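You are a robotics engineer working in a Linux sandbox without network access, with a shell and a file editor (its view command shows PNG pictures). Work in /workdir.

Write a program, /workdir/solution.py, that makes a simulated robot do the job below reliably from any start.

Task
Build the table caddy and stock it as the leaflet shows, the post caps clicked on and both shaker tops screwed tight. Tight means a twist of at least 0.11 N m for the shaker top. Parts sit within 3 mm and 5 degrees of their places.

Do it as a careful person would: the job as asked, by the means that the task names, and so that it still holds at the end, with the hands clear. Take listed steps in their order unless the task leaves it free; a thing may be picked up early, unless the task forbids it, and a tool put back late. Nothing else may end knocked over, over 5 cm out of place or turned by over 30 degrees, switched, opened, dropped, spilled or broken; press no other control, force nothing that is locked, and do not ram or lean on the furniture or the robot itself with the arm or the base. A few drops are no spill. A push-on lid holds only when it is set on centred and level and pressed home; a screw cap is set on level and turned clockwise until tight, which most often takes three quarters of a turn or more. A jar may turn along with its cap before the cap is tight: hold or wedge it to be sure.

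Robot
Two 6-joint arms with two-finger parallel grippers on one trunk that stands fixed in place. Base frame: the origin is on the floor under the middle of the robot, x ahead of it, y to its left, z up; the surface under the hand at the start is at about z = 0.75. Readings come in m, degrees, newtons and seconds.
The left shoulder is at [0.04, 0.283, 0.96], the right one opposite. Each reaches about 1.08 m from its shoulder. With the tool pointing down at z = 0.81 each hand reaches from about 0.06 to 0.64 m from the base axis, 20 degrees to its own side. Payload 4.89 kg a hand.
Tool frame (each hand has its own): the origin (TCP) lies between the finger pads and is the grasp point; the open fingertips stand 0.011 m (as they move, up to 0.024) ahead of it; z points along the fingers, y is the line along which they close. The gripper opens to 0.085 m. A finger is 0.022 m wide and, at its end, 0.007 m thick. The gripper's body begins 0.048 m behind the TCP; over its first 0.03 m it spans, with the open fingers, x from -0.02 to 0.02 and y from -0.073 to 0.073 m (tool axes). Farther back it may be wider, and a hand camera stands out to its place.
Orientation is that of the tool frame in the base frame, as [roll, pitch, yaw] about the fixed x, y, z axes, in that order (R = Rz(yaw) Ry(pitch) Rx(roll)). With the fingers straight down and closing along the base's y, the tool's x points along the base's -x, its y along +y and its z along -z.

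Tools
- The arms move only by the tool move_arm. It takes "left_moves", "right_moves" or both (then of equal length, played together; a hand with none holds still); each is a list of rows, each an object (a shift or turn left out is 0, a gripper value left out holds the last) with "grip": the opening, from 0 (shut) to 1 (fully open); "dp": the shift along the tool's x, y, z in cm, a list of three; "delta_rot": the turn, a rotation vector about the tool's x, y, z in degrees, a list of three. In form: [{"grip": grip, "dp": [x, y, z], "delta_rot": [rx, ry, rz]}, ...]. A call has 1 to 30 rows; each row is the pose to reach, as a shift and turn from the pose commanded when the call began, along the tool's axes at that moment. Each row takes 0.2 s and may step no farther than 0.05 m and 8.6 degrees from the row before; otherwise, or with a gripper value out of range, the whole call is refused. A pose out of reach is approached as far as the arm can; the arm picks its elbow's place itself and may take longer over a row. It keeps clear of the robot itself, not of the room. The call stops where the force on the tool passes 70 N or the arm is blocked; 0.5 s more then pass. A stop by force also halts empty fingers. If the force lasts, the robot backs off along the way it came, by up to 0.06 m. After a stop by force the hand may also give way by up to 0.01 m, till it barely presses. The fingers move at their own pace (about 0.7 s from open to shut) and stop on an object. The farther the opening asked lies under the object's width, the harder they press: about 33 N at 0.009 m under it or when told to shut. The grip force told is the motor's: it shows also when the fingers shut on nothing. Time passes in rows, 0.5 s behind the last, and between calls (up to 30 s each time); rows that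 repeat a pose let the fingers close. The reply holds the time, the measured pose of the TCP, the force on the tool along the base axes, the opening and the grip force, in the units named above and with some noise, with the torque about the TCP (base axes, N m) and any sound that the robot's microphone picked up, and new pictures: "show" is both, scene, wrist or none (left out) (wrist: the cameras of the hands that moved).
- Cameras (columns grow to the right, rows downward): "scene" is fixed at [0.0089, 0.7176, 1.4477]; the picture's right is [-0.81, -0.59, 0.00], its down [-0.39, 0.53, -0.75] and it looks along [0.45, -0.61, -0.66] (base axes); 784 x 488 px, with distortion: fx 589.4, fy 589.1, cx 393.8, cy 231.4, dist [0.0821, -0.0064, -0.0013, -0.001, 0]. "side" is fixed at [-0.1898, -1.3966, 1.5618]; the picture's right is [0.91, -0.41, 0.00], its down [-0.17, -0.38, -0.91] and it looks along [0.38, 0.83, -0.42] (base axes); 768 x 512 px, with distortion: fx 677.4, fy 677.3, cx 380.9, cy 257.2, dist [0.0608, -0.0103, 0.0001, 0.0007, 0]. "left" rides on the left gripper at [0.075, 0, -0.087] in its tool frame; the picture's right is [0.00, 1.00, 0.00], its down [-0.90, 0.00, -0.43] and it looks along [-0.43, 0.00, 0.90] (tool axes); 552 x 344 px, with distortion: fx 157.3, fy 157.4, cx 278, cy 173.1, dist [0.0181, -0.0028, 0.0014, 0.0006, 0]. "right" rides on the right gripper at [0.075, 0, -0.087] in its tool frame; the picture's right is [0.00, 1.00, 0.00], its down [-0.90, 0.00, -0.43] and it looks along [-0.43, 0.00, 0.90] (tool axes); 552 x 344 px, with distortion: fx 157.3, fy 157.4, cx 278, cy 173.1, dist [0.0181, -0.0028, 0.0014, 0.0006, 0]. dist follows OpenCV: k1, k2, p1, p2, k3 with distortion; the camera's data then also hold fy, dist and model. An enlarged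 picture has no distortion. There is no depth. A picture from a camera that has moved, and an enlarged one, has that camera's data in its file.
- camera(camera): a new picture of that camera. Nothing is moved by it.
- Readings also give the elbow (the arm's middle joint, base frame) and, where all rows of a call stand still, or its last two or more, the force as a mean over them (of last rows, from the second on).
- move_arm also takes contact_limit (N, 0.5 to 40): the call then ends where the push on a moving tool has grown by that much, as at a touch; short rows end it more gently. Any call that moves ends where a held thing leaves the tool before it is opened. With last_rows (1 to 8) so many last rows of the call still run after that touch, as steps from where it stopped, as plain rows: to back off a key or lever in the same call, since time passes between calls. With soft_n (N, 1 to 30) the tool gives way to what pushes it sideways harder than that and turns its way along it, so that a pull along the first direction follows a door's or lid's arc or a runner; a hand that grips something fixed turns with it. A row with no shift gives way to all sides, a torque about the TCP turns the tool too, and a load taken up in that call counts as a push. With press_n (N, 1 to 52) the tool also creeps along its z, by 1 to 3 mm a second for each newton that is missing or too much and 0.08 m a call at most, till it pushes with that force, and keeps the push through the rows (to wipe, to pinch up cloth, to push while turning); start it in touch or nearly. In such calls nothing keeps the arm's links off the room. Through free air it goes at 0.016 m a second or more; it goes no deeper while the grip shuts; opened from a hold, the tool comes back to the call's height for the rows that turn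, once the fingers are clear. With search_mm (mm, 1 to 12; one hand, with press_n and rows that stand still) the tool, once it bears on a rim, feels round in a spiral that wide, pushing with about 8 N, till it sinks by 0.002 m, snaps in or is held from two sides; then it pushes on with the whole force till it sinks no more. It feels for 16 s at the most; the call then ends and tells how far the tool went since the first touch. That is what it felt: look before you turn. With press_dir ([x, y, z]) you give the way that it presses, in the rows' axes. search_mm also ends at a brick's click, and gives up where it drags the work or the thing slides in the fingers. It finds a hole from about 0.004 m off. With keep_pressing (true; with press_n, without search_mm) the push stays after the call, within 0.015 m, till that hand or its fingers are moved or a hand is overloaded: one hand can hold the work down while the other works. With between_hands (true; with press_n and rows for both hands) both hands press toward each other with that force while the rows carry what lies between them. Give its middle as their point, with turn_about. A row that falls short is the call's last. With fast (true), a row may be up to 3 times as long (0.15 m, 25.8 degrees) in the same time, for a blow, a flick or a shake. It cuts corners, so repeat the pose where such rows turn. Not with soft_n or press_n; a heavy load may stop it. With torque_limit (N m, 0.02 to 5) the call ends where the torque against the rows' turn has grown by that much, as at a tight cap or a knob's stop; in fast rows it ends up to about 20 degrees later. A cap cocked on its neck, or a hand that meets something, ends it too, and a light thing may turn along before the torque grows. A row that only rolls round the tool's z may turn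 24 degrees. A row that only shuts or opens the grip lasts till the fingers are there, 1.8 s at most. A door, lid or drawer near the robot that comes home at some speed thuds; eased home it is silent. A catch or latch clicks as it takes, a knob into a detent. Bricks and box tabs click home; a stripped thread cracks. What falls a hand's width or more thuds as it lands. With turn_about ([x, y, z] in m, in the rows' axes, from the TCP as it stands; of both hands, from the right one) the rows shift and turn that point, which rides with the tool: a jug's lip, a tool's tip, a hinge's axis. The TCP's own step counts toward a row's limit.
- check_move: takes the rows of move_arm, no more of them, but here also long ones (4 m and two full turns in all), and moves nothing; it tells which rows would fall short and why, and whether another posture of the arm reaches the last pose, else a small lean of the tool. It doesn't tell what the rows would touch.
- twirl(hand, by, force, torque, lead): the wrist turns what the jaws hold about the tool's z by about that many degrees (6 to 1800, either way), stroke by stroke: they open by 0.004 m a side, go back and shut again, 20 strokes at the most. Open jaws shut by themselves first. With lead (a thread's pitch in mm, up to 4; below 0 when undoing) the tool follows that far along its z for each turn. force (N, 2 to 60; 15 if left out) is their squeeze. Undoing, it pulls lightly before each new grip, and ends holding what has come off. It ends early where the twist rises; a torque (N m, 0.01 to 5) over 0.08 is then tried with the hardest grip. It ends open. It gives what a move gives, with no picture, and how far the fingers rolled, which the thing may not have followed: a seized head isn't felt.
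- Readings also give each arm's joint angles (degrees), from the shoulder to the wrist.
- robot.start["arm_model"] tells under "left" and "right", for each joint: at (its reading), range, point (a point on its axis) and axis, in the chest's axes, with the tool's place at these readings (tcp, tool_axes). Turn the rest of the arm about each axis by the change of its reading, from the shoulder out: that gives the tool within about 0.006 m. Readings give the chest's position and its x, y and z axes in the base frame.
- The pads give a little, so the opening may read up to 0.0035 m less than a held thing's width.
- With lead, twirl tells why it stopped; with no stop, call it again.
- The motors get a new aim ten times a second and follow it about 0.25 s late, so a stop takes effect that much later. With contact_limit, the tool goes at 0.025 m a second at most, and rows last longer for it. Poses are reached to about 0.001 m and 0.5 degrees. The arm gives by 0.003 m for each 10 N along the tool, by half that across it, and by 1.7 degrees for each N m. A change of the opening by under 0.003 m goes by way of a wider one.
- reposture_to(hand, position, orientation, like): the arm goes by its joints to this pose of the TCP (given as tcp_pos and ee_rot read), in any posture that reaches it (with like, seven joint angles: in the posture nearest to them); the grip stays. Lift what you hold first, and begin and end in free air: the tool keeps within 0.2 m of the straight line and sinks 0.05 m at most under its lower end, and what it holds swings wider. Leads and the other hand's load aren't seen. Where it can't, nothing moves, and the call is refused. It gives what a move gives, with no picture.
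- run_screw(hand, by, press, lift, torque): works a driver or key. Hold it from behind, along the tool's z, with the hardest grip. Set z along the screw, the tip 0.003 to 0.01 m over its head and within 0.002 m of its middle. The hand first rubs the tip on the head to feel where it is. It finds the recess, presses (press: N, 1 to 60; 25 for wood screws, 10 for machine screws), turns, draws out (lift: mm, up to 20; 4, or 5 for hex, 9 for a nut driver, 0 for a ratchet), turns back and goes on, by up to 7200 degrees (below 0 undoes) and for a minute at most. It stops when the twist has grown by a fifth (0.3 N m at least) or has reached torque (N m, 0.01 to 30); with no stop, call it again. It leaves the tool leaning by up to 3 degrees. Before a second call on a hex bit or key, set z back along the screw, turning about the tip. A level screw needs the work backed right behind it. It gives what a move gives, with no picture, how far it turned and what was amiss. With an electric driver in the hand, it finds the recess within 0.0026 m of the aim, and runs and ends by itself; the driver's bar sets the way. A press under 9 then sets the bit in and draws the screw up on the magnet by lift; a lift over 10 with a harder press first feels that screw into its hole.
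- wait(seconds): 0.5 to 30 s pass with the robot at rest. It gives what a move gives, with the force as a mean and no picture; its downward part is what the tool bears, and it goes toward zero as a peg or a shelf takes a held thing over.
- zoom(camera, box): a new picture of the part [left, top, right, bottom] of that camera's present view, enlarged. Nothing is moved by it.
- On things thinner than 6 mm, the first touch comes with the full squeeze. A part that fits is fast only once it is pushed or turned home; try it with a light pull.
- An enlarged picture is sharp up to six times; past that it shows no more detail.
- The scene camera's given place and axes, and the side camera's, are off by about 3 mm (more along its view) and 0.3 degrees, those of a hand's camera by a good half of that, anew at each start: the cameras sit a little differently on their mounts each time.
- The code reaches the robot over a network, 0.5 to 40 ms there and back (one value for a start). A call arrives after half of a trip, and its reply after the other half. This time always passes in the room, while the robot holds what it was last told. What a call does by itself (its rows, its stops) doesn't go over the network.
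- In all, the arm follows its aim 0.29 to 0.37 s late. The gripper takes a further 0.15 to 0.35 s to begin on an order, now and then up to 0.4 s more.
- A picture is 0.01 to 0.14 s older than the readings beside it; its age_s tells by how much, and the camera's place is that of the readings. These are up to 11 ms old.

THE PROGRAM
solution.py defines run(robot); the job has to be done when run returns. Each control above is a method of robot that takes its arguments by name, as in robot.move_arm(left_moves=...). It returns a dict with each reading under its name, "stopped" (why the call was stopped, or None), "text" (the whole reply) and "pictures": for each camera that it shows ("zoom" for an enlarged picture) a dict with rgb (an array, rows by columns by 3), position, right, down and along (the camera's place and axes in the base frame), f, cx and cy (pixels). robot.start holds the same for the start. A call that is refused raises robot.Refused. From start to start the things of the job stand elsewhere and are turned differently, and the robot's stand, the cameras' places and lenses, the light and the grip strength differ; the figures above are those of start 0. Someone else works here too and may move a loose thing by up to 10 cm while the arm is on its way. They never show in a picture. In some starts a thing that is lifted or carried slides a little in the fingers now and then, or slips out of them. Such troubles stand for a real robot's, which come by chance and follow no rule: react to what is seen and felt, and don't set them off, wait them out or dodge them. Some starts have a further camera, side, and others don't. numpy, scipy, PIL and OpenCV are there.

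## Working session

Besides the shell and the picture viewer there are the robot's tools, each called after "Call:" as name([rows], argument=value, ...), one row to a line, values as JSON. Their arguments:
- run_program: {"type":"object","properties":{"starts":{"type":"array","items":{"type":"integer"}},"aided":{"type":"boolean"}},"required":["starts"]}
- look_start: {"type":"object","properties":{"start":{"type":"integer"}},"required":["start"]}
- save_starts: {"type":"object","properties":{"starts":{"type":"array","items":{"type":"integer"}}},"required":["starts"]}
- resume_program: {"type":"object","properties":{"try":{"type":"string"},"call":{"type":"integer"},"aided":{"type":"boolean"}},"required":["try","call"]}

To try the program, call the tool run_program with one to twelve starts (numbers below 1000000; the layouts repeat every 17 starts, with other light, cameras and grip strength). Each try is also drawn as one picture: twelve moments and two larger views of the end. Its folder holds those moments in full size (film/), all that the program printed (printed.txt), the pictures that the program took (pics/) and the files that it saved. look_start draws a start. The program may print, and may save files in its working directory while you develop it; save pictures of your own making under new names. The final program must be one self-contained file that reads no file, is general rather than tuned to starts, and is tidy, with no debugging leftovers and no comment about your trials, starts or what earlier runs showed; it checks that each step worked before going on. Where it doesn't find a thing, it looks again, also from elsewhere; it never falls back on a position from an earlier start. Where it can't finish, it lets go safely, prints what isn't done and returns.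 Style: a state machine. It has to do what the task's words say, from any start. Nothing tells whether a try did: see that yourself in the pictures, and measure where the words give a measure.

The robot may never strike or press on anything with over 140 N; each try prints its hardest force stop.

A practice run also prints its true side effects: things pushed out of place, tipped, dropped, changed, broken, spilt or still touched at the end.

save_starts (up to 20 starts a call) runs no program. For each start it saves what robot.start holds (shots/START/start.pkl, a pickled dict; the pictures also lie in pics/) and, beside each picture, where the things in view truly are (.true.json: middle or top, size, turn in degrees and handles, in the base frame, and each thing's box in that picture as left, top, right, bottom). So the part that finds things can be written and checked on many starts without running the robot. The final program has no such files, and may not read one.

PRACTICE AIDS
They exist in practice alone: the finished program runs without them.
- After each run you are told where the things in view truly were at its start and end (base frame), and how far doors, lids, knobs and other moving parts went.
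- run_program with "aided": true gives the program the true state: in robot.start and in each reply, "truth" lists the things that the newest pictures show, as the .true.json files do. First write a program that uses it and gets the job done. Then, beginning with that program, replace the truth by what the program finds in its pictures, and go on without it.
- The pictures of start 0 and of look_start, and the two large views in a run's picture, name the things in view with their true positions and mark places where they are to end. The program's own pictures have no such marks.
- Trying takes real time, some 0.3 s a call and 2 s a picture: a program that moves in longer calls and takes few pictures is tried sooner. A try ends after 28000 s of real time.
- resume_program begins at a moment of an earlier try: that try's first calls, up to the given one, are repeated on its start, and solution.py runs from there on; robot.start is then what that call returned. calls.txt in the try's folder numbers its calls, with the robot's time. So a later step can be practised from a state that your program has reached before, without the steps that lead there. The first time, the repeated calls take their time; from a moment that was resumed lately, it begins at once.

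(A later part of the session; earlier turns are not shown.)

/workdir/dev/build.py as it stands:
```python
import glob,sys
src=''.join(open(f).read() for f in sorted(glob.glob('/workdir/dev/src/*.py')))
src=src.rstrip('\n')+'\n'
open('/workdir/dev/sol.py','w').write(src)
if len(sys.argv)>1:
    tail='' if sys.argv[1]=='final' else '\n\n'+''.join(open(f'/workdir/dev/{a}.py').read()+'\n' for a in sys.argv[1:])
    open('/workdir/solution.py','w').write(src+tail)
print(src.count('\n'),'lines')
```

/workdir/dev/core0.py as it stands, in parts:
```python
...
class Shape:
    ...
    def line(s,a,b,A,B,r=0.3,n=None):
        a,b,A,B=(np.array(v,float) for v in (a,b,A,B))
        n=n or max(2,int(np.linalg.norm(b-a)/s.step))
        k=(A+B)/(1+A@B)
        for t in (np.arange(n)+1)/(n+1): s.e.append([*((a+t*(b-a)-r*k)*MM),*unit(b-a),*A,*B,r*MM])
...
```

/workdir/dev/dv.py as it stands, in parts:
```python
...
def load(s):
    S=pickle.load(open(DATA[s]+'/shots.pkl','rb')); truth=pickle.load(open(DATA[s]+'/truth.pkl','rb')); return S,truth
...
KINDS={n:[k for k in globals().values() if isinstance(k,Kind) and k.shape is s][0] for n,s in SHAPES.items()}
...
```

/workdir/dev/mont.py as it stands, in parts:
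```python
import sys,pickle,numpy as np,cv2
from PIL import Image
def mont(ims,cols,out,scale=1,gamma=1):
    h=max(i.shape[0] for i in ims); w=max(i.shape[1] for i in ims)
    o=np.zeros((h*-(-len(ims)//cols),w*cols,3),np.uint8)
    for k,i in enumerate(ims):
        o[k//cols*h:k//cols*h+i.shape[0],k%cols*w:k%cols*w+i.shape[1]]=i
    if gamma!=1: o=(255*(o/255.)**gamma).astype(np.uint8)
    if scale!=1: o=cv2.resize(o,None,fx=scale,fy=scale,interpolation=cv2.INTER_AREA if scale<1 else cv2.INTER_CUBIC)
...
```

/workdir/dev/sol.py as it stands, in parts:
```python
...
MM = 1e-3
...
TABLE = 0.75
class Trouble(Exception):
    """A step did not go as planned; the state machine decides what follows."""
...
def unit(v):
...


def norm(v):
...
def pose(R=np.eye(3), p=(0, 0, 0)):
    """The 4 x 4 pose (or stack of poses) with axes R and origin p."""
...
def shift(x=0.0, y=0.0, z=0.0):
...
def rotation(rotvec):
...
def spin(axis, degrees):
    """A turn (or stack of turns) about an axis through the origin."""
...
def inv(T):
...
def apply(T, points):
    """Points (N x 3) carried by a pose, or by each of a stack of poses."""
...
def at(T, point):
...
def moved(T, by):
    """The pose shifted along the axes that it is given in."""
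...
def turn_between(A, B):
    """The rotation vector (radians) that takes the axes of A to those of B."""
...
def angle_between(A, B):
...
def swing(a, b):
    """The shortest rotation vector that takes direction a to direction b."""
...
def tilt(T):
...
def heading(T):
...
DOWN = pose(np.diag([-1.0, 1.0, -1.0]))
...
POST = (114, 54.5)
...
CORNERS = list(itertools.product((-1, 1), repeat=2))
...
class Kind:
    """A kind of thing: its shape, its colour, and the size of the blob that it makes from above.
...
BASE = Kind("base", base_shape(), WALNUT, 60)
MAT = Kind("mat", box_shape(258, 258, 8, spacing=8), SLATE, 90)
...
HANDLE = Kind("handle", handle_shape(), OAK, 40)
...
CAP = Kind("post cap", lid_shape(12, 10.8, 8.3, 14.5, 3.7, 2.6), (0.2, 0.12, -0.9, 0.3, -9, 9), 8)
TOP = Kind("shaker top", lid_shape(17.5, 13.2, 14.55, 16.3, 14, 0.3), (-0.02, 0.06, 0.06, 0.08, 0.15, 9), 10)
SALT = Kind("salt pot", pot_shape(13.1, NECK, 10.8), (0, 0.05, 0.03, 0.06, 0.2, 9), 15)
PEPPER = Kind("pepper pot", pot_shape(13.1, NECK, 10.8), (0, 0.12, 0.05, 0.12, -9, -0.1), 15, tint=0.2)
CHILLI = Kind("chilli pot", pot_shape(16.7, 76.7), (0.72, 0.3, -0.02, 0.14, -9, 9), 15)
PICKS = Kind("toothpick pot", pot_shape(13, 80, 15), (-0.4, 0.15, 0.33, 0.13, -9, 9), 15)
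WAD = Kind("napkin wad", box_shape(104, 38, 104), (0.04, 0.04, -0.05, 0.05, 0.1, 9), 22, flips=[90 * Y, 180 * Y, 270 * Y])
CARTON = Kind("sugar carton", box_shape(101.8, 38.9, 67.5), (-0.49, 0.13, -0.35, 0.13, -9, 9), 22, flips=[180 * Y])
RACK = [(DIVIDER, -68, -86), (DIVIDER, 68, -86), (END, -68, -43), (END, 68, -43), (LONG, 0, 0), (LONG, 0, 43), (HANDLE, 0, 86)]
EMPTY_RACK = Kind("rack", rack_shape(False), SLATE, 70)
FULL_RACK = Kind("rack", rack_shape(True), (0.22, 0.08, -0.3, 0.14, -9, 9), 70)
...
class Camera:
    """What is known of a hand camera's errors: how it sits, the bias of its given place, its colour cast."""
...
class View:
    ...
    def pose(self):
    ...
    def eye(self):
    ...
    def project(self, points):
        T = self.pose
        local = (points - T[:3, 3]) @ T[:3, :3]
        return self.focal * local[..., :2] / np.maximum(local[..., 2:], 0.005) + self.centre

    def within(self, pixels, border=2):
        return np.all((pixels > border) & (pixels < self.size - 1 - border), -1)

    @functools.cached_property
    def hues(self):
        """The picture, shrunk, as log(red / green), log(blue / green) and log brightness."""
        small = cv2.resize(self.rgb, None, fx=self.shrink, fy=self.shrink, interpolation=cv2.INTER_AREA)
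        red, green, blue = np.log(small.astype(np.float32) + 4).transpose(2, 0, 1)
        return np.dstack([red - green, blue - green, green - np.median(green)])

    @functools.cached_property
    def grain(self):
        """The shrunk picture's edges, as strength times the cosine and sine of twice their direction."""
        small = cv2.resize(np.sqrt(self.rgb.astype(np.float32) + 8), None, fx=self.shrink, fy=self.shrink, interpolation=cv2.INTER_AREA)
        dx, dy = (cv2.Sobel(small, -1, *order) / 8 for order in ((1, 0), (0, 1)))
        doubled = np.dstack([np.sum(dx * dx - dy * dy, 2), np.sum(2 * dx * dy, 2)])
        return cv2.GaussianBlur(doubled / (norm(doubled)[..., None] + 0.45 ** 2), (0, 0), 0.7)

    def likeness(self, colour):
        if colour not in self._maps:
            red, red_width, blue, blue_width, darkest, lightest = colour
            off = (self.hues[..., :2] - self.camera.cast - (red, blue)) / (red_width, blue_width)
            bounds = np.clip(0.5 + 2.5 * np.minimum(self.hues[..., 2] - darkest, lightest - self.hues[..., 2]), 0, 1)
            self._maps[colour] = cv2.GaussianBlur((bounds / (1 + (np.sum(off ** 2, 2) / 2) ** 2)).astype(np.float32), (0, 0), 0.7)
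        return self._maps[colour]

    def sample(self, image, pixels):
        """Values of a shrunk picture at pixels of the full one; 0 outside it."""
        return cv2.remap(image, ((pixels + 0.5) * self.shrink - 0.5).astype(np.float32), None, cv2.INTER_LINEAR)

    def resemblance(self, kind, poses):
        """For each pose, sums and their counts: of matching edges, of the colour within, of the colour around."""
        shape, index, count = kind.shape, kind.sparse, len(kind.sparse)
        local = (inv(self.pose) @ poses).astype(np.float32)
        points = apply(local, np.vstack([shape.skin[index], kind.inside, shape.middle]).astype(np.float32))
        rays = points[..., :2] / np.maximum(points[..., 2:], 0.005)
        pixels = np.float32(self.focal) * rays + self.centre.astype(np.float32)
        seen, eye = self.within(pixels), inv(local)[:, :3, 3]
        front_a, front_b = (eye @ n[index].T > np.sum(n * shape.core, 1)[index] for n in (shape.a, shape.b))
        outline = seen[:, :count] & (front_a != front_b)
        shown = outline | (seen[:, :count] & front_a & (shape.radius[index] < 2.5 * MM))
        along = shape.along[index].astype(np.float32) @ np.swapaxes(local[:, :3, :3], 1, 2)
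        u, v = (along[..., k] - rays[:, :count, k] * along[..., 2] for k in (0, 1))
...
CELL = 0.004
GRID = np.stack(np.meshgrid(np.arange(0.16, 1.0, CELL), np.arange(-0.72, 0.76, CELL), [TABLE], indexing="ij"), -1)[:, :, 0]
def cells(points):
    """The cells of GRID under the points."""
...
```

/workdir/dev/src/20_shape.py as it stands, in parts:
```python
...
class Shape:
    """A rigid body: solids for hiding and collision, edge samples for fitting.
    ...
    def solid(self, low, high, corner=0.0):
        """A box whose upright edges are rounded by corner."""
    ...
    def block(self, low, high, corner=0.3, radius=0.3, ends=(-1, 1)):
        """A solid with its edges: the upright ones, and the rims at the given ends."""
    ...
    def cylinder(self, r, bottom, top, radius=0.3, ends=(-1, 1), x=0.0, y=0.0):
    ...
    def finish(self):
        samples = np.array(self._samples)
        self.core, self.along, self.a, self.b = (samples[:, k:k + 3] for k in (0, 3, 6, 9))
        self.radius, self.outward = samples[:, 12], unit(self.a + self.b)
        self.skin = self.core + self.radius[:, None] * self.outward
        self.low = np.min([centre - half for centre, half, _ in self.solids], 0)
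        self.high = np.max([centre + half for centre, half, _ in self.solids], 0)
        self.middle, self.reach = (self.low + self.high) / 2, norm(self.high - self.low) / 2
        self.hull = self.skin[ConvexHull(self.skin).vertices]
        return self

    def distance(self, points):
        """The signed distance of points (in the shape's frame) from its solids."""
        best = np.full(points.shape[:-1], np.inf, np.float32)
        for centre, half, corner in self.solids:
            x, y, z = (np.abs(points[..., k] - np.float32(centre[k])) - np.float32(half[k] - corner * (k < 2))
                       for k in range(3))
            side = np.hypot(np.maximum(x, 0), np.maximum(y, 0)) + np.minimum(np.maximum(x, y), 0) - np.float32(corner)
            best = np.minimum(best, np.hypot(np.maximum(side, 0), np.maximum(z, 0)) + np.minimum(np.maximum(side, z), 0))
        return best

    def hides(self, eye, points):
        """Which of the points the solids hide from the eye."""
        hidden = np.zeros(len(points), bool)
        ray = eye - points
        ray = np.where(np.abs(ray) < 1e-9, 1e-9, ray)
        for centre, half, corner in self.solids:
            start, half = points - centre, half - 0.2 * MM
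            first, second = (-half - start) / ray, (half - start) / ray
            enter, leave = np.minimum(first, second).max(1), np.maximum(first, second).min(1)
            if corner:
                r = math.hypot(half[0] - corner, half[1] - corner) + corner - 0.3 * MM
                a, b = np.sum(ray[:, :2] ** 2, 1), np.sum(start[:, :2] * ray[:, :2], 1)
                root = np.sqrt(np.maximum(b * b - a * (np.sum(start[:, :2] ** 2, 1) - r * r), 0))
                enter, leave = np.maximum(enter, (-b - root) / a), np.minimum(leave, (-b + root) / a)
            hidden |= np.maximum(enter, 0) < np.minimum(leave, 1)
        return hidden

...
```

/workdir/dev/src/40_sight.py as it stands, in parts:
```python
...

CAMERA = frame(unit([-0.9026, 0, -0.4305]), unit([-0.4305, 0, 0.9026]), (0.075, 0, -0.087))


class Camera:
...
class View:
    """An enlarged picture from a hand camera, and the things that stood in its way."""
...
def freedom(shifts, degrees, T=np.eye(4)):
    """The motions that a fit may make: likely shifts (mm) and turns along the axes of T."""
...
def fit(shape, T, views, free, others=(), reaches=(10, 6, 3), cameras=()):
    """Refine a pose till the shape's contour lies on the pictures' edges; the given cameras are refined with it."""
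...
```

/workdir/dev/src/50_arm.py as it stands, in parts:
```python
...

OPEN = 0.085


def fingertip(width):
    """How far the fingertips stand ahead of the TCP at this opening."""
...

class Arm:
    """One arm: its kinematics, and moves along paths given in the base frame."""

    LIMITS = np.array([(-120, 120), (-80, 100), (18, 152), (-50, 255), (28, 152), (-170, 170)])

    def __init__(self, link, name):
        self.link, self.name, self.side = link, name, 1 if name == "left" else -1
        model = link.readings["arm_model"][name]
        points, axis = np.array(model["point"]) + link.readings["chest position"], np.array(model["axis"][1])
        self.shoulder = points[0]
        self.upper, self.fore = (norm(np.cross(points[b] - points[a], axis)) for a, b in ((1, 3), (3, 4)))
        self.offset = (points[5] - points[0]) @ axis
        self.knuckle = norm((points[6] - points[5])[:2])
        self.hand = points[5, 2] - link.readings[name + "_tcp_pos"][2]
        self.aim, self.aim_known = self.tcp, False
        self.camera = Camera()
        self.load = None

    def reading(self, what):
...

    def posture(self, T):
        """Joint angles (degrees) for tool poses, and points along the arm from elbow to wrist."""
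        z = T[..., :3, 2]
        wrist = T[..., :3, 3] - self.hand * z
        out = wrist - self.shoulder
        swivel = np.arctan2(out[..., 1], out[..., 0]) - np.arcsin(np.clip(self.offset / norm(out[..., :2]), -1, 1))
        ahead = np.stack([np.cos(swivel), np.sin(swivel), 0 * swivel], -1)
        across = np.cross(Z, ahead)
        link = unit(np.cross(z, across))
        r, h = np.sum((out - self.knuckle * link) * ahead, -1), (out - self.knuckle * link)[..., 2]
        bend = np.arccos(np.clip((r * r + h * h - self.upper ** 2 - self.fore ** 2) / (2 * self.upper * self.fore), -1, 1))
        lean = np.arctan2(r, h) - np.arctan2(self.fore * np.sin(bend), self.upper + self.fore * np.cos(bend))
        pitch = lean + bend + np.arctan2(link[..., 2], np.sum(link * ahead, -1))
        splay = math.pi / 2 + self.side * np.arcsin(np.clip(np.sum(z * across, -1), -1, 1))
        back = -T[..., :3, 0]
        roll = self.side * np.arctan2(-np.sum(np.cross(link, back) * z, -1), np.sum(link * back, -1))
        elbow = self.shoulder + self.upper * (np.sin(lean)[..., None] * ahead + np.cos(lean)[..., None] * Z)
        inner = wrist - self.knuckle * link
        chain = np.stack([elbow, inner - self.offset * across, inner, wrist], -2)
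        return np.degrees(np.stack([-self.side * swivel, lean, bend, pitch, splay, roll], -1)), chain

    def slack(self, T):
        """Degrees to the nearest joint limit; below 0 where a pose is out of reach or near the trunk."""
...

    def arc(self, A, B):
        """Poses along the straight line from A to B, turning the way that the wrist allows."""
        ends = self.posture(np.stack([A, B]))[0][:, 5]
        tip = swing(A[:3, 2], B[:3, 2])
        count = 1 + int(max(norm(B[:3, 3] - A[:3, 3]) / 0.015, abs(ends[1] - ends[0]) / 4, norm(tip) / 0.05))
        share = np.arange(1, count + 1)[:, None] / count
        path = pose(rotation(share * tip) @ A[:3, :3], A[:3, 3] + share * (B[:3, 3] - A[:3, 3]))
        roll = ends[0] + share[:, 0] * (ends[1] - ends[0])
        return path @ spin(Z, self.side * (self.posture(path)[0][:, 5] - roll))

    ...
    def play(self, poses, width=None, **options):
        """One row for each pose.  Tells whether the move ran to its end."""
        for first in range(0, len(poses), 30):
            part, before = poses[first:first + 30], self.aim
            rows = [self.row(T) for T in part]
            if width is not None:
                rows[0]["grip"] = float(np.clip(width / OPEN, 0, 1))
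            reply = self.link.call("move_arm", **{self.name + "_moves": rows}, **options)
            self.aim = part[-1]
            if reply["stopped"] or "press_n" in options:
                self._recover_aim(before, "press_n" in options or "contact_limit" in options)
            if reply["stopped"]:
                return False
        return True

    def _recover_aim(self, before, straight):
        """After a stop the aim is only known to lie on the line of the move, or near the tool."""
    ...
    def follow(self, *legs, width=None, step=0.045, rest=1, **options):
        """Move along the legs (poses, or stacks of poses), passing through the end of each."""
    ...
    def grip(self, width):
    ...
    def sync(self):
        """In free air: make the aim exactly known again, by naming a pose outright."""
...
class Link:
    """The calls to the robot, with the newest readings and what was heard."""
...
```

```bash
cd /workdir && python3 - <<'E'
import re
p='dev/src/20_shape.py'; s=open(p).read()
s=s.replace('''        self.hull = self.skin[ConvexHull(self.skin).vertices]
        return self
''','''        self.hull = self.skin[ConvexHull(self.skin).vertices]
        self.probes = np.vstack([self._frame_of(*solid) for solid in self.solids]).astype(np.float32)
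        return self

    def _frame_of(self, centre, half, corner):
        """Points along the twelve edges of a solid."""
        lines = [np.linspace(-h, h, 2 + int(2 * h / MM / max(4, self.spacing))) for h in half]
        points = np.vstack([np.stack(np.meshgrid(*(line if j == k else line[[0, -1]] for j, line in enumerate(lines))), -1).reshape(-1, 3)
                            for k in range(3)])
        inner = np.clip(points[:, :2], corner - half[:2], half[:2] - corner)
        points[:, :2] = inner + corner * unit(points[:, :2] - inner)
        return centre + points
''')
s=s.replace('''    def hides(self, eye, points):''','''    def nearest(self, points, limit):
        """For each set of points, its least distance from the solids, up to a limit."""
        near = np.all((points > self.low - limit) & (points < self.high + limit), -1)
        distances = np.full(near.shape, limit, np.float32)
        distances[near] = self.distance(points[near])
        return np.minimum(distances.min(-1), limit)

    def gap(self, other, poses, limit):
        """The gap to another shape at each of its poses in this one's frame, up to a limit."""
        gaps, back = np.full(len(poses), limit), inv(poses)
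        near = (self.distance(at(poses, other.middle)) < other.reach + limit) & (other.distance(at(back, self.middle)) < self.reach + limit)
        if near.any():
            gaps[near] = np.minimum(self.nearest(apply(poses[near].astype(np.float32), other.probes), limit),
                                    other.nearest(apply(back[near].astype(np.float32), self.probes), limit))
        return gaps

    def hides(self, eye, points):''')
open(p,'w').write(s)

p='dev/src/50_arm.py'; s=open(p).read()
s=s.replace('''class Arm:
''','''@functools.cache
def finger_shape(opening):
    """The two fingers at an opening in whole millimetres."""
    shape, inner, tip = Shape(), opening / 2, fingertip(opening * MM) / MM
    for side in (-1, 1):
        for half, thick, near, far in [(11, 7.5, 0, 5), (11, 10.5, 5, 7.5), (11, 13.5, 7.5, 37), (14, 18, 37, 40.5), (15.5, 34, 40.5, 58)]:
            shape.block((-half, side * inner, tip - near), (half, side * (inner + thick), tip - far))
        shape.block((-19.5, side * (inner - 3), tip - 44), (19.5, side * (inner + 14), -50))
        shape.block((-11.5, side * inner, tip - 58), (11.5, side * min(inner + 44, 73), -55))
    return shape.finish()


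def palm_shape():
    """The gripper's body, with the camera and its bracket."""
    shape = Shape(8)
    for low, high in [((-20, -50, -48), (20, 50, -100)), ((-11.5, -73, -55), (11.5, 73, -95)), ((-57, -17, -85), (-31, 17, -125)),
                      ((62, -15, -85), (98, 15, -118)), ((30, -10, -100), (80, 10, -150))]:
        shape.block(low, high)
    shape.cylinder(39, -230, -88)
    return shape.finish()


PALM = palm_shape()


def hand(width):
    """The hand at an opening, as (shape, pose in the tool frame) pairs."""
    return [(finger_shape(int(round(width / MM))), np.eye(4)), (PALM, np.eye(4))]


class Arm:
''',1)
s=s.replace("self.hand = points[5, 2]","self.tool = points[5, 2]").replace("self.hand * z","self.tool * z")
s=s.replace('''    def arc(self, A, B):''','''    def limbs(self, T):
        """The centres of spheres of radius LIMB that cover the arm from shoulder to wrist."""
        chain = self.posture(T)[1]
        chain = np.concatenate([np.broadcast_to(self.shoulder, chain[..., :1, :].shape), chain], -2)
        marks = np.r_[np.linspace(0.3, 2, 13), 2.5, 3, 3.5, 4]
        first = np.minimum(marks.astype(int), 3)
        return chain[..., first, :] + (marks - first)[:, None] * (chain[..., first + 1, :] - chain[..., first, :])

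    def body(self, width=None):
        """The hand and what it holds, as (shape, pose in the tool frame) pairs."""
        return hand(self.width if width is None else width) + ([(self.load.kind.shape, self.load.held)] if self.load else [])

    def arc(self, A, B):''')
s=s.replace('''            if reply["stopped"] or "press_n" in options:
                self._recover_aim(before, "press_n" in options or "contact_limit" in options)
            if reply["stopped"]:
                return False
''','''            pressing = "press_n" in options
            short = not pressing and (norm((self.tcp - self.aim)[:3, 3]) > 0.012 or angle_between(self.tcp, self.aim) > 4)
            if reply["stopped"] or pressing or short:
                self._recover_aim(before, pressing or "contact_limit" in options)
            if self.load:
                self.load.pose = self.tcp @ self.load.held
            if reply["stopped"] or short:
                return False
''')
s=s.replace("OPEN = 0.085\n","OPEN = 0.085\nLIMB = 0.065\n")
open(p,'w').write(s)
E
cat > dev/src/60_world.py <<'E'


# ------------------------------------------------------- the model of the table

class Part:
    """A thing on the table: where it is believed to be, and, if it is in a hand, how it sits there."""

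    def __init__(self, kind, T):
        self.kind, self.pose, self.held, self.placed = kind, T, None, False

    @property
    def middle(self):
        return at(self.pose, self.kind.shape.middle)


class World:
    """The parts, the clutter around them and the two arms; it tells how much room a move has."""

    LAYERS = 84

    def __init__(self, arms):
        self.arms, self.parts = arms, []
        self.set_clutter(np.zeros(GRID.shape[:2]))

    def other(self, arm):
        return self.arms[arm is self.arms[0]]

    def shapes(self, *ignore):
        return [(part.kind.shape, part.pose) for part in self.parts if part not in ignore]

    def set_clutter(self, heights):
        self.clutter = heights
        filled = (np.arange(self.LAYERS) * CELL <= heights[..., None]) & (heights[..., None] > 0)
        filled[0, 0, 0] = True
        self.room = (ndimage.distance_transform_edt(~filled) * CELL - CELL / 2).astype(np.float32)

    def room_at(self, points):
        """The distance of points from the table and the clutter."""
        above = points[..., 2] - TABLE
        layer = np.clip(np.round(above / CELL).astype(int), 0, self.LAYERS - 1)
        return np.minimum(above, self.room[(*cells(points), layer)] + np.maximum(above - self.LAYERS * CELL, 0))

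    def gap(self, body, poses, ignore=(), limit=0.03):
        """For each tool pose, the least gap between the body and the things on the table, up to a limit."""
        gaps = np.full(len(poses), limit)
        for shape, offset in body:
            placed = poses @ offset
            gaps = np.minimum(gaps, self.room_at(apply(placed, np.vstack([shape.probes[::5], shape.hull]))).min(-1))
            for obstacle, T in self.shapes(*ignore):
                gaps = np.minimum(gaps, obstacle.gap(shape, inv(T) @ placed, limit))
        return gaps

    def elbow_room(self, arm, body, poses, other_pose=None, limit=0.04):
        """For each tool pose, the least gap to the other arm, and from this arm's limbs to the clutter."""
        other = self.other(arm)
        there = other.aim if other_pose is None else other_pose
        mine, theirs = arm.limbs(poses), other.limbs(there)
        gaps = np.minimum(norm(mine[:, :, None] - theirs).min((1, 2)) - 2 * LIMB, self.room_at(mine).min(1) - LIMB)
        for shape, offset in body:
            gaps = np.minimum(gaps, shape.nearest(apply(inv(poses @ offset), theirs), LIMB + limit) - LIMB)
        for obstacle, T in other.body():
            gaps = np.minimum(gaps, obstacle.nearest((mine - (there @ T)[:3, 3]) @ (there @ T)[:3, :3], LIMB + limit) - LIMB)
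            for shape, offset in body:
                gaps = np.minimum(gaps, obstacle.gap(shape, inv(there @ T) @ poses @ offset, limit))
        return gaps

    def route(self, arm, goal, width=None):
        """Legs that take the arm to the goal: up, across clear of everything, and down.  None if there is no way."""
        start, body, loads = arm.aim, arm.body(max(arm.width, width or 0)), [a.load for a in self.arms]
        ends = np.minimum(self.gap(body, np.stack([start, goal]), loads), self.elbow_room(arm, body, np.stack([start, goal])))
        for margin, detour in itertools.product((0.028, 0.012), (False, True)):
            for height in [0, *np.arange(0.88, 1.2, 0.04)]:
                up, over = (moved(T, Z * max(height - T[2, 3], 0)) for T in (start, goal))
                vias = [pose(arm.rest[:3, :3], [*arm.rest[:2, 3], max(up[2, 3], over[2, 3])])] * detour
                across = [arm.arc(A, B) for A, B in itertools.pairwise([up, *vias, over])]
                legs = [(arm.arc(start, up), min(ends[0], margin) - 2 * MM), (np.concatenate(across), margin),
                        (arm.arc(over, goal), min(ends[1], margin) - 2 * MM)]
                if (all(arm.slack(leg).min() > min(0, arm.slack(start)) - 0.01 for leg, _ in legs)
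                        and all(self.gap(body, leg, loads).min() > least for leg, least in legs)
                        and all(self.elbow_room(arm, body, leg).min() > least for leg, least in legs)):
                    return [legs[0][0]] * (up[2, 3] > start[2, 3]) + across + [legs[2][0]] * (over[2, 3] > goal[2, 3])
        return None
E
python3 - <<'E'
p='/workdir/dev/src/50_arm.py'; s=open(p).read()
s=s.replace('''        self.camera = Camera()
''','''        self.rest = moved(DOWN, (0.42, 0.3 * self.side, 1.1))
        self.parking = moved(DOWN, (0.36, 0.58 * self.side, 1.12))
        self.camera = Camera()
''')
s=s.replace("[legs[0][0]] * (up[2, 3] > start[2, 3])","[legs[0][0]] * int(up[2, 3] > start[2, 3])")
open(p,'w').write(s)
p='/workdir/dev/src/60_world.py'; s=open(p).read()
s=s.replace("* (up[2, 3] > start[2, 3])","* int(up[2, 3] > start[2, 3])").replace("* (over[2, 3] > goal[2, 3])","* int(over[2, 3] > goal[2, 3])")
open(p,'w').write(s)
E
python3 dev/build.py && python3 - <<'E'
import sys; sys.path.insert(0,'/workdir/dev')
from dv import *
class Rb: start=pickle.load(open('/workdir/shots/0/start.pkl','rb'))
L=Link(Rb); l,r=Arm(L,'left'),Arm(L,'right'); print(l.upper,l.fore,l.offset,l.knuckle,l.tool)
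t=time.time(); W=World([l,r]); print(time.time()-t)
for n,T in pickle.load(open('/workdir/tmp/found0.pkl','rb')): W.parts.append(Part(KINDS.get(n,FULL_RACK),T))
print([len(s.probes) for s in (PALM,finger_shape(40),BASE.shape,HANDLE.shape,SALT.shape,FULL_RACK.shape)])
for g in (moved(DOWN,(.45,.4,.95)),moved(spin(Z,90)@DOWN,(.45,.1,.87)),l.parking,moved(DOWN,(.45,-.1,.95))):
    t=time.time(); p=W.route(l,g); print(p and [len(x) for x in p],time.time()-t)
E
```

```text
971 lines
0.4250361539390032 0.39201490438958614 -0.13403338999999995 0.09995729087965513 0.24209999999999998
0.5487256050109863
[620, 1128, 1984, 648, 252, 1704]
[15] 0.0698249340057373
[27] 0.0569605827331543
[27] 0.0532987117767334
[23] 0.7540109157562256
```

```bash
cd /workdir && ls dev/src && python3 dev/build.py && sed -n 1,60p dev/src/50_arm.py && ls runs | tail -3
```

```text
10_geom.py
20_shape.py
30_parts.py
40_sight.py
45_find.py
50_arm.py
60_world.py
971 lines

# ---------------------------------------------------------------------- arms

OPEN = 0.085
LIMB = 0.065


def fingertip(width):
    """How far the fingertips stand ahead of the TCP at this opening."""
    return np.sqrt(0.0575 ** 2 - (0.037 - (0.0854 - width) / 2) ** 2) - 0.033


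@functools.cache
def finger_shape(opening):
    """The two fingers at an opening in whole millimetres."""
    shape, inner, tip = Shape(), opening / 2, fingertip(opening * MM) / MM
    for side in (-1, 1):
        for half, thick, near, far in [(11, 7.5, 0, 5), (11, 10.5, 5, 7.5), (11, 13.5, 7.5, 37), (14, 18, 37, 40.5), (15.5, 34, 40.5, 58)]:
            shape.block((-half, side * inner, tip - near), (half, side * (inner + thick), tip - far))
        shape.block((-19.5, side * (inner - 3), tip - 44), (19.5, side * (inner + 14), -50))
        shape.block((-11.5, side * inner, tip - 58), (11.5, side * min(inner + 44, 73), -55))
    return shape.finish()


def palm_shape():
    """The gripper's body, with the camera and its bracket."""
    shape = Shape(8)
    for low, high in [((-20, -50, -48), (20, 50, -100)), ((-11.5, -73, -55), (11.5, 73, -95)), ((-57, -17, -85), (-31, 17, -125)),
                      ((62, -15, -85), (98, 15, -118)), ((30, -10, -100), (80, 10, -150))]:
        shape.block(low, high)
    shape.cylinder(39, -230, -88)
    return shape.finish()


PALM = palm_shape()


def hand(width):
    """The hand at an opening, as (shape, pose in the tool frame) pairs."""
    return [(finger_shape(int(round(width / MM))), np.eye(4)), (PALM, np.eye(4))]


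class Arm:
    """One arm: its kinematics, and moves along paths given in the base frame."""

    LIMITS = np.array([(-120, 120), (-80, 100), (18, 152), (-50, 255), (28, 152), (-170, 170)])

    def __init__(self, link, name):
        self.link, self.name, self.side = link, name, 1 if name == "left" else -1
        model = link.readings["arm_model"][name]
        points, axis = np.array(model["point"]) + link.readings["chest position"], np.array(model["axis"][1])
        self.shoulder = points[0]
        self.upper, self.fore = (norm(np.cross(points[b] - points[a], axis)) for a, b in ((1, 3), (3, 4)))
        self.offset = (points[5] - points[0]) @ axis
        self.knuckle = norm((points[6] - points[5])[:2])
        self.tool = points[5, 2] - link.readings[name + "_tcp_pos"][2]
        self.aim, self.aim_known = self.tcp, False
        self.rest = moved(DOWN, (0.42, 0.3 * self.side, 1.1))
        self.parking = moved(DOWN, (0.36, 0.58 * self.side, 1.12))
        self.camera = Camera()
015_start33
016_start0
017_start0
```

```bash
cd /workdir && cat > dev/src/65_moves.py <<'E'


# ------------------------------------------------------------ moving and looking

def bearings(elevations, every=30):
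    """Unit vectors all round, at the given elevations (degrees)."""
    return np.array([at(spin(Z, azimuth) @ spin(Y, -elevation), X) for elevation in elevations for azimuth in range(0, 360, every)])


OVERHEAD, ASLANT = bearings((78, 64)), bearings((55, 42), 15)


class Body:
    """The robot's two arms and cameras, moved with regard to the model of the table."""

    def __init__(self, robot):
        self.link = Link(robot)
        self.arms = self.left, self.right = Arm(self.link, "left"), Arm(self.link, "right")
        self.world = World(self.arms)

    def travel(self, arm, goal, width=None, rest=1):
        """Take the arm to a pose through free air; the other arm makes way if it must."""
        for _ in range(3):
            arm.sync()
            legs, other = self.world.route(arm, goal, width), self.world.other(arm)
            if legs is None and not other.load and not other.parked:
                self.park(other)
            elif legs is None:
                break
            elif arm.follow(*legs, width=width, rest=rest):
                return
        raise Trouble(f"the {arm.name} arm found no way")

    def park(self, arm):
        if not arm.parked:
            arm.sync()
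            legs = self.world.route(arm, arm.parking)
            if legs is None or not arm.follow(*legs, rest=0):
                raise Trouble(f"the {arm.name} arm cannot get out of the way")

    def zoom(self, arm, box):
        picture = self.link.call("zoom", camera=arm.name, box=[float(edge) for edge in box])["pictures"]["zoom"]
        other = self.world.other(arm)
        screens = [(hand(arm.width)[0][0], arm.tcp), *((shape, other.tcp @ T) for shape, T in hand(other.width))]
        return View(picture, arm.camera, arm.tcp, screens)

    def peek(self, arm, point, radius):
        """An enlarged picture of a ball about a point, from where the hand is."""
        local = at(inv(arm.tcp @ CAMERA), point)
        ray = local[:2] / local[2]
        half = FRAME / 2 / np.clip(FRAME[1] / 2 * local[2] / (FOCAL * radius * math.hypot(1, ray[1])), 1, 6)
        centre = np.clip(FOCAL * ray * (1 + 0.018 * ray @ ray) + FRAME / 2 + (2, 1), half, FRAME - half)
        return self.zoom(arm, [*(centre - half), *(centre + half)])

    def stations(self, arm, point, radius, directions, distances, leans=(0, 25)):
        """Reachable tool poses from which the camera has the ball about a point in the free part of its picture."""
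        directions, distances = np.asarray(directions), np.asarray(distances, float)
        eyes = (point + distances[:, None, None] * directions).reshape(-1, 1, 1, 3)
        tips = unit(np.cross(-Z, point - eyes)) * np.radians(leans)[:, None, None]
        R = rotation(tips.reshape(-1, 3)).reshape(len(eyes), -1, 1, 3, 3) @ (spin(Z, np.arange(0, 360, 15)) @ DOWN)[:, :3, :3]
        sight = ((point - eyes)[..., None, :] @ R)[..., 0, :]
        ahead, aside = (np.degrees(np.arctan2(sight[..., k], sight[..., 2])) for k in (0, 1))
        spread = np.degrees(np.arctan(radius / sight[..., 2]))
        poses = pose(R, eyes - R @ CAMERA[:3, 3])[(np.abs(ahead + 3) < np.maximum(24 - spread, 6)) & (np.abs(aside) < 60 - spread)]
        return poses[arm.slack(poses) > 4]

    def effort(self, arm, poses):
        """About how many rows it takes to get to each pose."""
        roll = np.abs(arm.posture(poses)[0][..., 5] - arm.posture(arm.aim)[0][5])
        lean = np.degrees(norm(swing(arm.aim[:3, 2], poses[..., :3, 2])))
        return np.maximum(norm(poses[..., :3, 3] - arm.aim[:3, 3]) / 0.045, (roll + lean) / 8) + 40 / np.clip(arm.slack(poses), 2, 20)

    def has_room(self, arm, T, margin=0.029):
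        """Whether the arm can stand at a pose, given that the other arm makes way if it is free to."""
        other, body = self.world.other(arm), arm.body()
        return (self.world.gap(body, T[None], [a.load for a in self.arms])[0] > margin
                and self.world.elbow_room(arm, body, T[None], None if other.load else other.parking)[0] > margin)

    def in_sight(self, eye, points, ignore=()):
        """The share of the points that nothing hides from the eye."""
        rays = points[:, None] + np.linspace(0.12, 1, 25)[:, None] * (eye - points)[:, None]
        hidden = self.world.room_at(rays).min(1) < 0
        for shape, T in self.world.shapes(*ignore):
            if norm(at(T, shape.middle) - rays).min() < shape.reach + 0.01:
                hidden |= shape.hides(at(inv(T), eye), apply(inv(T), points))
        for arm in self.arms:
            if norm(at(arm.aim, CAMERA[:3, 3]) - eye) > 0.01 and arm.load:
                for shape, T in hand(arm.width):
                    hidden |= shape.hides(at(inv(arm.aim @ T), eye), apply(inv(arm.aim @ T), points))
        return 1 - hidden.mean()

    def go_to_see(self, arm, points, directions, distances, ignore=(), radius=None):
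        """Bring the camera to the handiest place from which the points are in plain sight."""
        middle = (points.min(0) + points.max(0)) / 2
        poses = self.stations(arm, middle, radius or norm(points - middle).max(), directions, distances)
        best, tried = (0, None), []
        for T in poses[np.argsort(self.effort(arm, poses) + 0.1 * (180 - tilt(poses)))]:
            eye = at(T, CAMERA[:3, 3])
            if all(norm(eye - other) > MM for other in tried) and self.has_room(arm, T):
                tried.append(eye)
                best = max(best, (self.in_sight(eye, points, ignore), T), key=lambda entry: entry[0])
                if best[0] > 0.9 or len(tried) > 30:
                    break
        if best[1] is None:
            raise Trouble(f"the {arm.name} camera cannot get a view")
        self.travel(arm, best[1], rest=2)

    def posts(self, arm, base):
        """Close pictures of those posts of the base that the camera has in its field."""
        points = apply(base.pose, np.array([(a * POST[0], b * POST[1], 60) for a, b in CORNERS]) * MM)
        local = apply(inv(arm.tcp @ CAMERA), points)
        inside = np.all(np.abs(local[:, :2]) * FOCAL < local[:, 2:] * (FRAME / 2 - 10), 1)
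        return [self.peek(arm, point, 0.03) for point in points[inside]]

    def calibrate(self, base):
        """Find how both cameras sit on their mounts, and the base's exact place, from widely differing views of its posts."""
        views = []
        for arm in self.arms[::-1]:
            poses = self.stations(arm, at(base.pose, 0.07 * Z), 0.03, bearings((60,)), (0.23, 0.27), (0, 30))
            poses = poses[arm.slack(poses) > 8]
            looks = np.hstack([5 * at(poses, CAMERA[:3, 3]), poses[:, :3, 0], poses[:, :3, 2]])
            novelty, taken = 9 - 0.01 * self.effort(arm, poses), 0
            while taken < 4 and novelty.max() > 0:
                k = novelty.argmax()
                novelty[k] = 0
                if self.has_room(arm, poses[k]):
                    self.travel(arm, poses[k], rest=2)
                    views += self.posts(arm, base)
                    novelty, taken = np.minimum(novelty, norm(looks - looks[k])), taken + 1
        result = fit(BASE.shape, base.pose, views, freedom((3, 3, 0.3), (0.01, 0.01, 2)), self.world.shapes(base),
                     (20, 14, 10, 6, 4, 3, 3), [arm.camera for arm in self.arms])
        base.pose = result.pose
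        return result.support
E
python3 - <<'E'
p='/workdir/dev/src/50_arm.py'; s=open(p).read()
s=s.replace('''    def posture(self, T):''','''    @property
    def parked(self):
        return norm((self.aim - self.parking)[:3, 3]) < 0.02

    def posture(self, T):''')
open(p,'w').write(s)
p='/workdir/dev/src/40_sight.py'; s=open(p).read()
s=s.replace('''(0.075, 0, -0.087))
''','''(0.075, 0, -0.087))
FRAME, FOCAL = np.array([552, 344]), 157.3
''',1)
open(p,'w').write(s)
E
cat > dev/xd.py <<'E'
import pickle, time, glob, io
np.set_printoptions(precision=2,suppress=True,linewidth=200)
def desc(T): return '(%.1f %.1f %.1f) yaw %.2f tilt %.2f'%(*(T[:3,3]*1000),heading(T),tilt(T))
def upright(x,y,z,yaw): return shift(x,y,z)@spin(Z,yaw)
def rel(A,B):
    D=inv(A)@B; return 'd=(%.2f %.2f %.2f) r=(%.2f %.2f %.2f)'%(*(D[:3,3]*1e3),*np.degrees(turn_between(np.eye(4),D)))
def fm(a): return 'F=%s M=%s w=%.1f'%(a.reading('contact_force'),a.reading('moment'),a.width*1e3)
def said(L): return ' | '.join(s for s in L.text.split('\n') if not s.startswith(('left_','right_','clock','chest')))[:420]
_call=Link.call
def call(self,name,**k):
    self.n=getattr(self,'n',0)+1
    return _call(self,name,**k)
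Link.call=call
STATIC={k:v for k,v in globals().items() if isinstance(v,(Kind,Shape))}
STATIC.update({k+'.shape':v.shape for k,v in list(STATIC.items()) if isinstance(v,Kind)})
CLASSES={k:v for k,v in globals().items() if isinstance(v,type) and v.__module__==Kind.__module__}
def ckpt(name,job,**S):
    L=job.link; L.call('wait',seconds=.5); print('CHECKPOINT',name,L.n); L.readings.pop('pictures',None); L.readings.pop('truth',None)
    ids={id(v):k for k,v in {**STATIC,**CLASSES}.items()}; ids[id(L.robot)]='robot'; ids[id(job.world.room)]='room'
    class P(pickle.Pickler):
        def persistent_id(self,o): return ids.get(id(o))
    with open('ck_%s.pkl'%name,'wb') as f: P(f).dump((job,S))
def restore(robot,name):
    class U(pickle.Unpickler):
        def persistent_load(self,k): return {'robot':robot,'room':None,**STATIC,**CLASSES,**globals()}[k]
    job,S=U(open(name if '/' in name else sorted(glob.glob('/workdir/runs/*/ck_%s.pkl'%name))[-1],'rb')).load()
    job.world.set_clutter(job.world.clutter); return job,S
def settle(a,T,n=3,tol=.15*MM):
    for _ in range(n):
        e=(T-a.tcp)[:3,3]
        if norm(e)<tol: break
        a.play([moved(a.aim,e*min(1,.9*MM/norm(e)))])
def best(b,a,Ts):
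    Ts=np.array([T for T in Ts if a.slack(T)>0]); return Ts[np.argmin(b.effort(a,Ts))]
E
cat > dev/x3.py <<'E'
def run(robot):
    b=Body(robot); l,r=b.arms; W=b.world; L=b.link
    K=dict(base=BASE,mat=MAT,carton=CARTON,wad=WAD,chilli=CHILLI,picks=PICKS,salt=SALT,pepper=PEPPER,top=TOP,cap=CAP,rack=EMPTY_RACK)
    W.parts=[Part(K[n],T) for n,T in pickle.load(open('/workdir/tmp/found0.pkl','rb'))]
    base,rack=W.parts[:2]; base.pose=upright(.48,.1239,.75,-90.4); rack.pose=upright(.434,.4399,.75,-4.47)
    boards=[Part(k,rack.pose@shift(x*MM,y*MM,.008)) for k,x,y in RACK]; W.parts+=boards
    print('cal',b.calibrate(base),desc(base.pose),l.camera.mount*1e3,r.camera.mount*1e3,L.readings['clock'])
    ckpt('a',b); a=l; p=boards[4]
    V=[]
    for sg in (1,-1):
        pts=apply(p.pose,[(-.1,0,.05),(0,0,.05),(.1,0,.05)]); b.go_to_see(a,pts,[d for d in bearings((60,),15) if sg*d@p.pose[:3,1]>.4],(.28,.33),[p]); V.append(b.peek(a,p.middle,.08))
        f=fit(p.kind.shape,p.pose,V,freedom((2,1,.3),(2,.02,.7),p.pose),W.shapes(p),(8,6,4,3,2)); print(rel(p.pose,f.pose),f.support,f.doubt*1e3)
    T=p.pose=f.pose; G=best(b,a,[T@shift(z=.055)@spin(Z,y)@DOWN for y in (0,180)])
    b.travel(a,moved(G,Z*.04),width=.018); a.follow(G,rest=2); print('pre',rel(G,a.tcp)); a.grip(0); print(rel(G,a.tcp),fm(a))
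    H=inv(a.tcp)@T; H=pose(np.round(H[:3,:3]),H[:3,3]*[1,0,1]); p.held=H; a.load=p
    a.follow(moved(a.aim,Z*.03),step=.01); L.call('wait',seconds=2); print(fm(a))
    G=best(b,a,[base.pose@shift(0,.0545,.073)@spin(Z,y)@inv(H) for y in(0,180)])
    b.travel(a,moved(G,Z*.01)); ckpt('b',b,G=G)
    for dx,dy in [(0,0),(0,0),(.3,0),(-.3,0),(.6,0),(-.6,0),(.9,0),(-.9,0),(1.3,0),(-1.3,0),(0,.3),(0,-.3),(0,.6),(0,-.6),(0,.9),(0,-.9),(0,1.3),(0,-1.3),(0,0)]:
        Q=G@shift(dx*MM,dy*MM,-1.2*MM); a.follow(Q,rest=2); s0=rel(Q,a.tcp)[:20]; settle(a,Q); s=rel(G,a.tcp)[:20]
        for k in range(5):
            a.play([moved(a.aim,-Z*.9*MM)])
            if a.reading('contact_force')[2]>2.5: break
        print((dx,dy),s0,s,'->',k,rel(G,a.tcp),fm(a))
E
python3 dev/build.py xd x3
```

```text
1109 lines
```

Call:
run_program(starts=[0], aided=true)

```text
start 0: the program ran to its end; ended at 235 s after 225 calls; force stops 1, the hardest at 70 N; side effects: tc side0 is still touched; tc handle is still touched; picture: runs/018_start0/film.png
truly, at the start (base frame, m): caddy base middle [0.48, 0.125, 0.791], turned -90.0 degrees; handle board middle [0.438, 0.48, 0.833], turned -5.0 degrees; long board middle [0.435, 0.44, 0.785], turned -5.0 degrees; end board middle [0.36, 0.359, 0.785], turned -5.0 degrees; cross divider middle [0.357, 0.316, 0.785], turned -5.0 degrees; long board middle [0.431, 0.397, 0.785], turned -5.0 degrees; end board middle [0.496, 0.349, 0.785], turned -5.0 degrees; cross divider middle [0.492, 0.306, 0.785], turned -5.0 degrees; salt pot middle [0.353, 0.069, 0.789], turned 111.0 degrees; pepper pot middle [0.343, 0.198, 0.789], turned 100.0 degrees; chilli pot middle [0.312, -0.217, 0.797], turned -173.0 degrees; toothpick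 pot middle [0.319, -0.377, 0.79], turned 61.0 degrees; sugar sachet carton middle [0.428, -0.081, 0.792], turned -16.0 degrees; cream napkin wad middle [0.525, -0.095, 0.81], turned -90.0 degrees; post cap middle [0.582, -0.079, 0.757], turned 101.0 degrees; post cap middle [0.427, -0.363, 0.757], turned -73.0 degrees
truly, at the end (base frame, m): caddy base middle [0.48, 0.125, 0.791], turned -90.0 degrees; handle board middle [0.594, 0.125, 0.886], turned -90.0 degrees; long board middle [0.535, 0.125, 0.847], turned -90.0 degrees; end board middle [0.361, 0.359, 0.785], turned -4.0 degrees; cross divider middle [0.358, 0.316, 0.785], turned -4.0 degrees; long board middle [0.431, 0.397, 0.785], turned -4.0 degrees; end board middle [0.496, 0.349, 0.785], turned -4.0 degrees; cross divider middle [0.493, 0.306, 0.785], turned -4.0 degrees; salt pot middle [0.353, 0.069, 0.789], turned 111.0 degrees; pepper pot middle [0.343, 0.198, 0.789], turned 100.0 degrees; chilli pot middle [0.312, -0.217, 0.797], turned -173.0 degrees; toothpick pot middle [0.319, -0.377, 0.79], turned 61.0 degrees; sugar sachet carton middle [0.428, -0.081, 0.792], turned -16.0 degrees; cream napkin wad middle [0.525, -0.095, 0.81], turned -90.0 degrees; post cap middle [0.582, -0.079, 0.757], turned 101.0 degrees; post cap middle [0.427, -0.363, 0.757], turned -73.0 degrees
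 F=[-0.1 -1.  -1.6] M=[-0.04  0.12 -0.07] w=4.9
(0.3, 0) d=(-0.28 -0.19 0.24) d=(0.03 0.41 -1.56)  -> 4 d=(0.32 0.21 3.34) r=(-0.02 -0.00 -0.20) F=[-0.8  0.  -1.1] M=[ 0.04  0.01 -0.01] w=4.9
(-0.3, 0) d=(0.02 -0.49 0.54)  d=(-1.08 0.21 -0.96) -> 4 d=(0.02 0.31 2.44) r=(-0.02 -0.00 -0.10) F=[ 0.5  0.  -0.7] M=[-0.02 -0.01 -0.01] w=4.9
(0.6, 0) d=(-0.17 0.90 -0.16) d=(0.72 -0.30 -1.16) -> 4 d=(0.22 -0.89 2.44) r=(-0.02 0.40 -0.10) F=[-0.8  3.9  3.3] M=[-0.25  0.09 -0.05] w=4.9
(-0.6, 0) d=(0.32 0.31 0.54) r d=(-0.98 -0.49 -1.56 -> 4 d=(-0.18 -0.59 3.14) r=(-0.02 -0.00 -0.10) F=[-0.2 -0.7 -1.8] M=[-0.05  0.09 -0.09] w=4.9
(0.9, 0) d=(0.32 -0.10 0.94)  d=(1.02 0.00 -1.56)  -> 4 d=(0.62 0.20 2.04) r=(-0.02 0.20 -0.20) F=[0.  0.8 0. ] M=[-0.08  0.06  0.  ] w=4.9
(-0.9, 0) d=(0.12 0.11 0.44) r d=(-1.18 -0.59 -1.96 -> 4 d=(-0.88 -0.19 2.64) r=(-0.02 -0.00 -0.20) F=[ 0.8 -0.3 -1.7] M=[-0.01  0.04  0.  ] w=4.9
(1.3, 0) d=(0.02 0.40 1.24) r d=(1.42 0.10 -1.36)  -> 4 d=(0.52 -0.10 2.24) r=(-0.02 0.20 -0.20) F=[-0.3  2.3  0.3] M=[-0.1   0.03  0.01] w=4.9
(-1.3, 0) d=(0.52 -0.29 0.64)  d=(-1.07 0.51 -1.16) -> 4 d=(-0.88 0.11 1.34) r=(0.08 -0.30 -0.20) F=[ 0.2 -4.9  3. ] M=[ 0.18  0.03 -0.02] w=4.9
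(0, 0.3) d=(0.52 -0.50 0.44)  d=(-1.28 0.11 -1.16) -> 4 d=(-0.38 0.31 2.04) r=(0.08 -0.30 -0.10) F=[-0.4 -1.3  0.5] M=[ 0.13  0.06 -0.03] w=4.9
(0, -0.3) d=(0.92 -0.10 0.94)  d=(0.02 0.21 -1.16)  -> 4 d=(-0.28 0.11 3.24) r=(-0.02 -0.00 -0.10) F=[-0.1  0.8 -0.5] M=[-0.02  0.   -0.04] w=4.9
(0, 0.6) d=(1.33 0.50 1.74) r d=(-0.47 0.81 -1.56) -> 4 d=(-0.48 0.31 1.74) r=(0.08 -0.10 -0.10) F=[ 0.4 -0.2 -0.8] M=[ 0.04  0.06 -0.04] w=4.9
(0, -0.6) d=(0.92 0.10 1.04) r d=(-0.48 -0.79 -0.76 -> 4 d=(-0.58 -0.69 2.64) r=(-0.02 -0.00 -0.20) F=[ 0.4 -0.9 -1.5] M=[-0.01  0.06 -0.02] w=4.9
(0, 0.9) d=(0.73 0.10 1.14) r d=(0.12 0.21 -0.76)  -> 4 d=(0.23 0.51 2.14) r=(0.18 0.10 -0.10) F=[1.2 2.3 1.4] M=[-0.06 -0.03 -0.06] w=4.9
(0, -0.9) d=(1.12 0.70 1.34) r d=(-0.28 -0.19 -1.66 -> 4 d=(-0.28 -0.19 3.54) r=(-0.02 -0.00 -0.20) F=[ 0.7 -0.3 -0.4] M=[-0.04  0.03 -0.01] w=4.9
(0, 1.3) d=(0.63 0.00 0.94) r d=(0.22 0.31 -1.16)  -> 4 d=(0.12 0.41 3.04) r=(-0.02 -0.00 -0.10) F=[ 0.9  0.1 -1.2] M=[ 0.01  0.02 -0.02] w=4.9
(0, -1.3) d=(0.92 -0.10 1.44)  d=(0.92 -1.30 -1.56) -> 4 d=(0.12 -0.79 3.64) r=(-0.02 -0.00 -0.10) F=[ 0.5 -0.3  0. ] M=[ 0.02  0.04 -0.03] w=4.9
(0, 0) d=(0.92 -0.40 1.44)  d=(0.32 0.11 -0.26)  -> 4 d=(0.42 0.01 3.54) r=(-0.02 -0.00 -0.20) F=[ 0.5  0.2 -0.7] M=[0.02 0.03 0.01] w=4.9
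```

```bash
cd /workdir && head -12 runs/018_start0/printed.txt; sed -n 36,56p runs/018_start0/calls.txt | tr '\n' ';'
```

```text
cal 0.5992985555104748 (480.1 125.2 749.7) yaw -90.30 tilt 0.02 [ 1.1   0.6   3.79 -3.41 -1.82  0.11] [-0.04  0.17 -1.12 -0.68  0.33  1.42] 53.1
CHECKPOINT a 41
d=(-0.00 -1.80 0.08) r=(-2.14 0.00 -0.05) 0.6047004068077516 [1.99 0.22 0.3  2.32 0.39 0.95]
d=(0.72 0.26 -0.47) r=(0.30 0.00 -0.10) 0.8178901607711843 [0.07 0.11 0.05 4.29 0.46 0.51]
pre d=(-1.17 0.60 -2.28) r=(0.30 0.20 -0.08)
d=(-1.20 0.20 -2.08) r=(0.90 -0.20 -0.17) F=[1.1 3.2 1.3] M=[ 0.5  -0.06  0.03] w=5.3
F=[-0.2 -0.1 -0.5] M=[-0.01  0.01  0.02] w=4.9
CHECKPOINT b 54
(0, 0) d=(-0.37 0.51 -0.36) d=(0.53 0.60 -1.46)  -> 4 d=(-0.28 -0.39 3.54) r=(-0.02 -0.00 -0.10) F=[-0.1  0.6 -0.9] M=[ 0.    0.08 -0.01] w=4.9
(0, 0) d=(-0.08 0.31 -0.86) d=(-0.18 -1.39 -1.46 -> 4 d=(-0.28 -0.69 2.64) r=(-0.12 -0.00 -0.10) F=[-0.1 -1.  -1.6] M=[-0.04  0.12 -0.07] w=4.9
(0.3, 0) d=(-0.28 -0.19 0.24) d=(0.03 0.41 -1.56)  -> 4 d=(0.32 0.21 3.34) r=(-0.02 -0.00 -0.20) F=[-0.8  0.  -1.1] M=[ 0.04  0.01 -0.01] w=4.9
(-0.3, 0) d=(0.02 -0.49 0.54)  d=(-1.08 0.21 -0.96) -> 4 d=(0.02 0.31 2.44) r=(-0.02 -0.00 -0.10) F=[ 0.5  0.  -0.7] M=[-0.02 -0.01 -0.01] w=4.9
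36 51.6 s move_arm;37 53.1 s move_arm;38 53.1 s zoom;39 53.1 s zoom;40 53.2 s zoom;41 54.8 s wait;42 57.6 s move_arm;43 57.6 s zoom;44 60.1 s move_arm;45 60.2 s zoom;46 63.0 s move_arm;47 63.9 s reposture_to;48 65.3 s move_arm;49 66.6 s move_arm;50 67.9 s move_arm;51 69.5 s move_arm;52 72.0 s wait;53 75.9 s move_arm;54 76.9 s wait;55 78.2 s move_arm;56 79.1 s move_arm;
```

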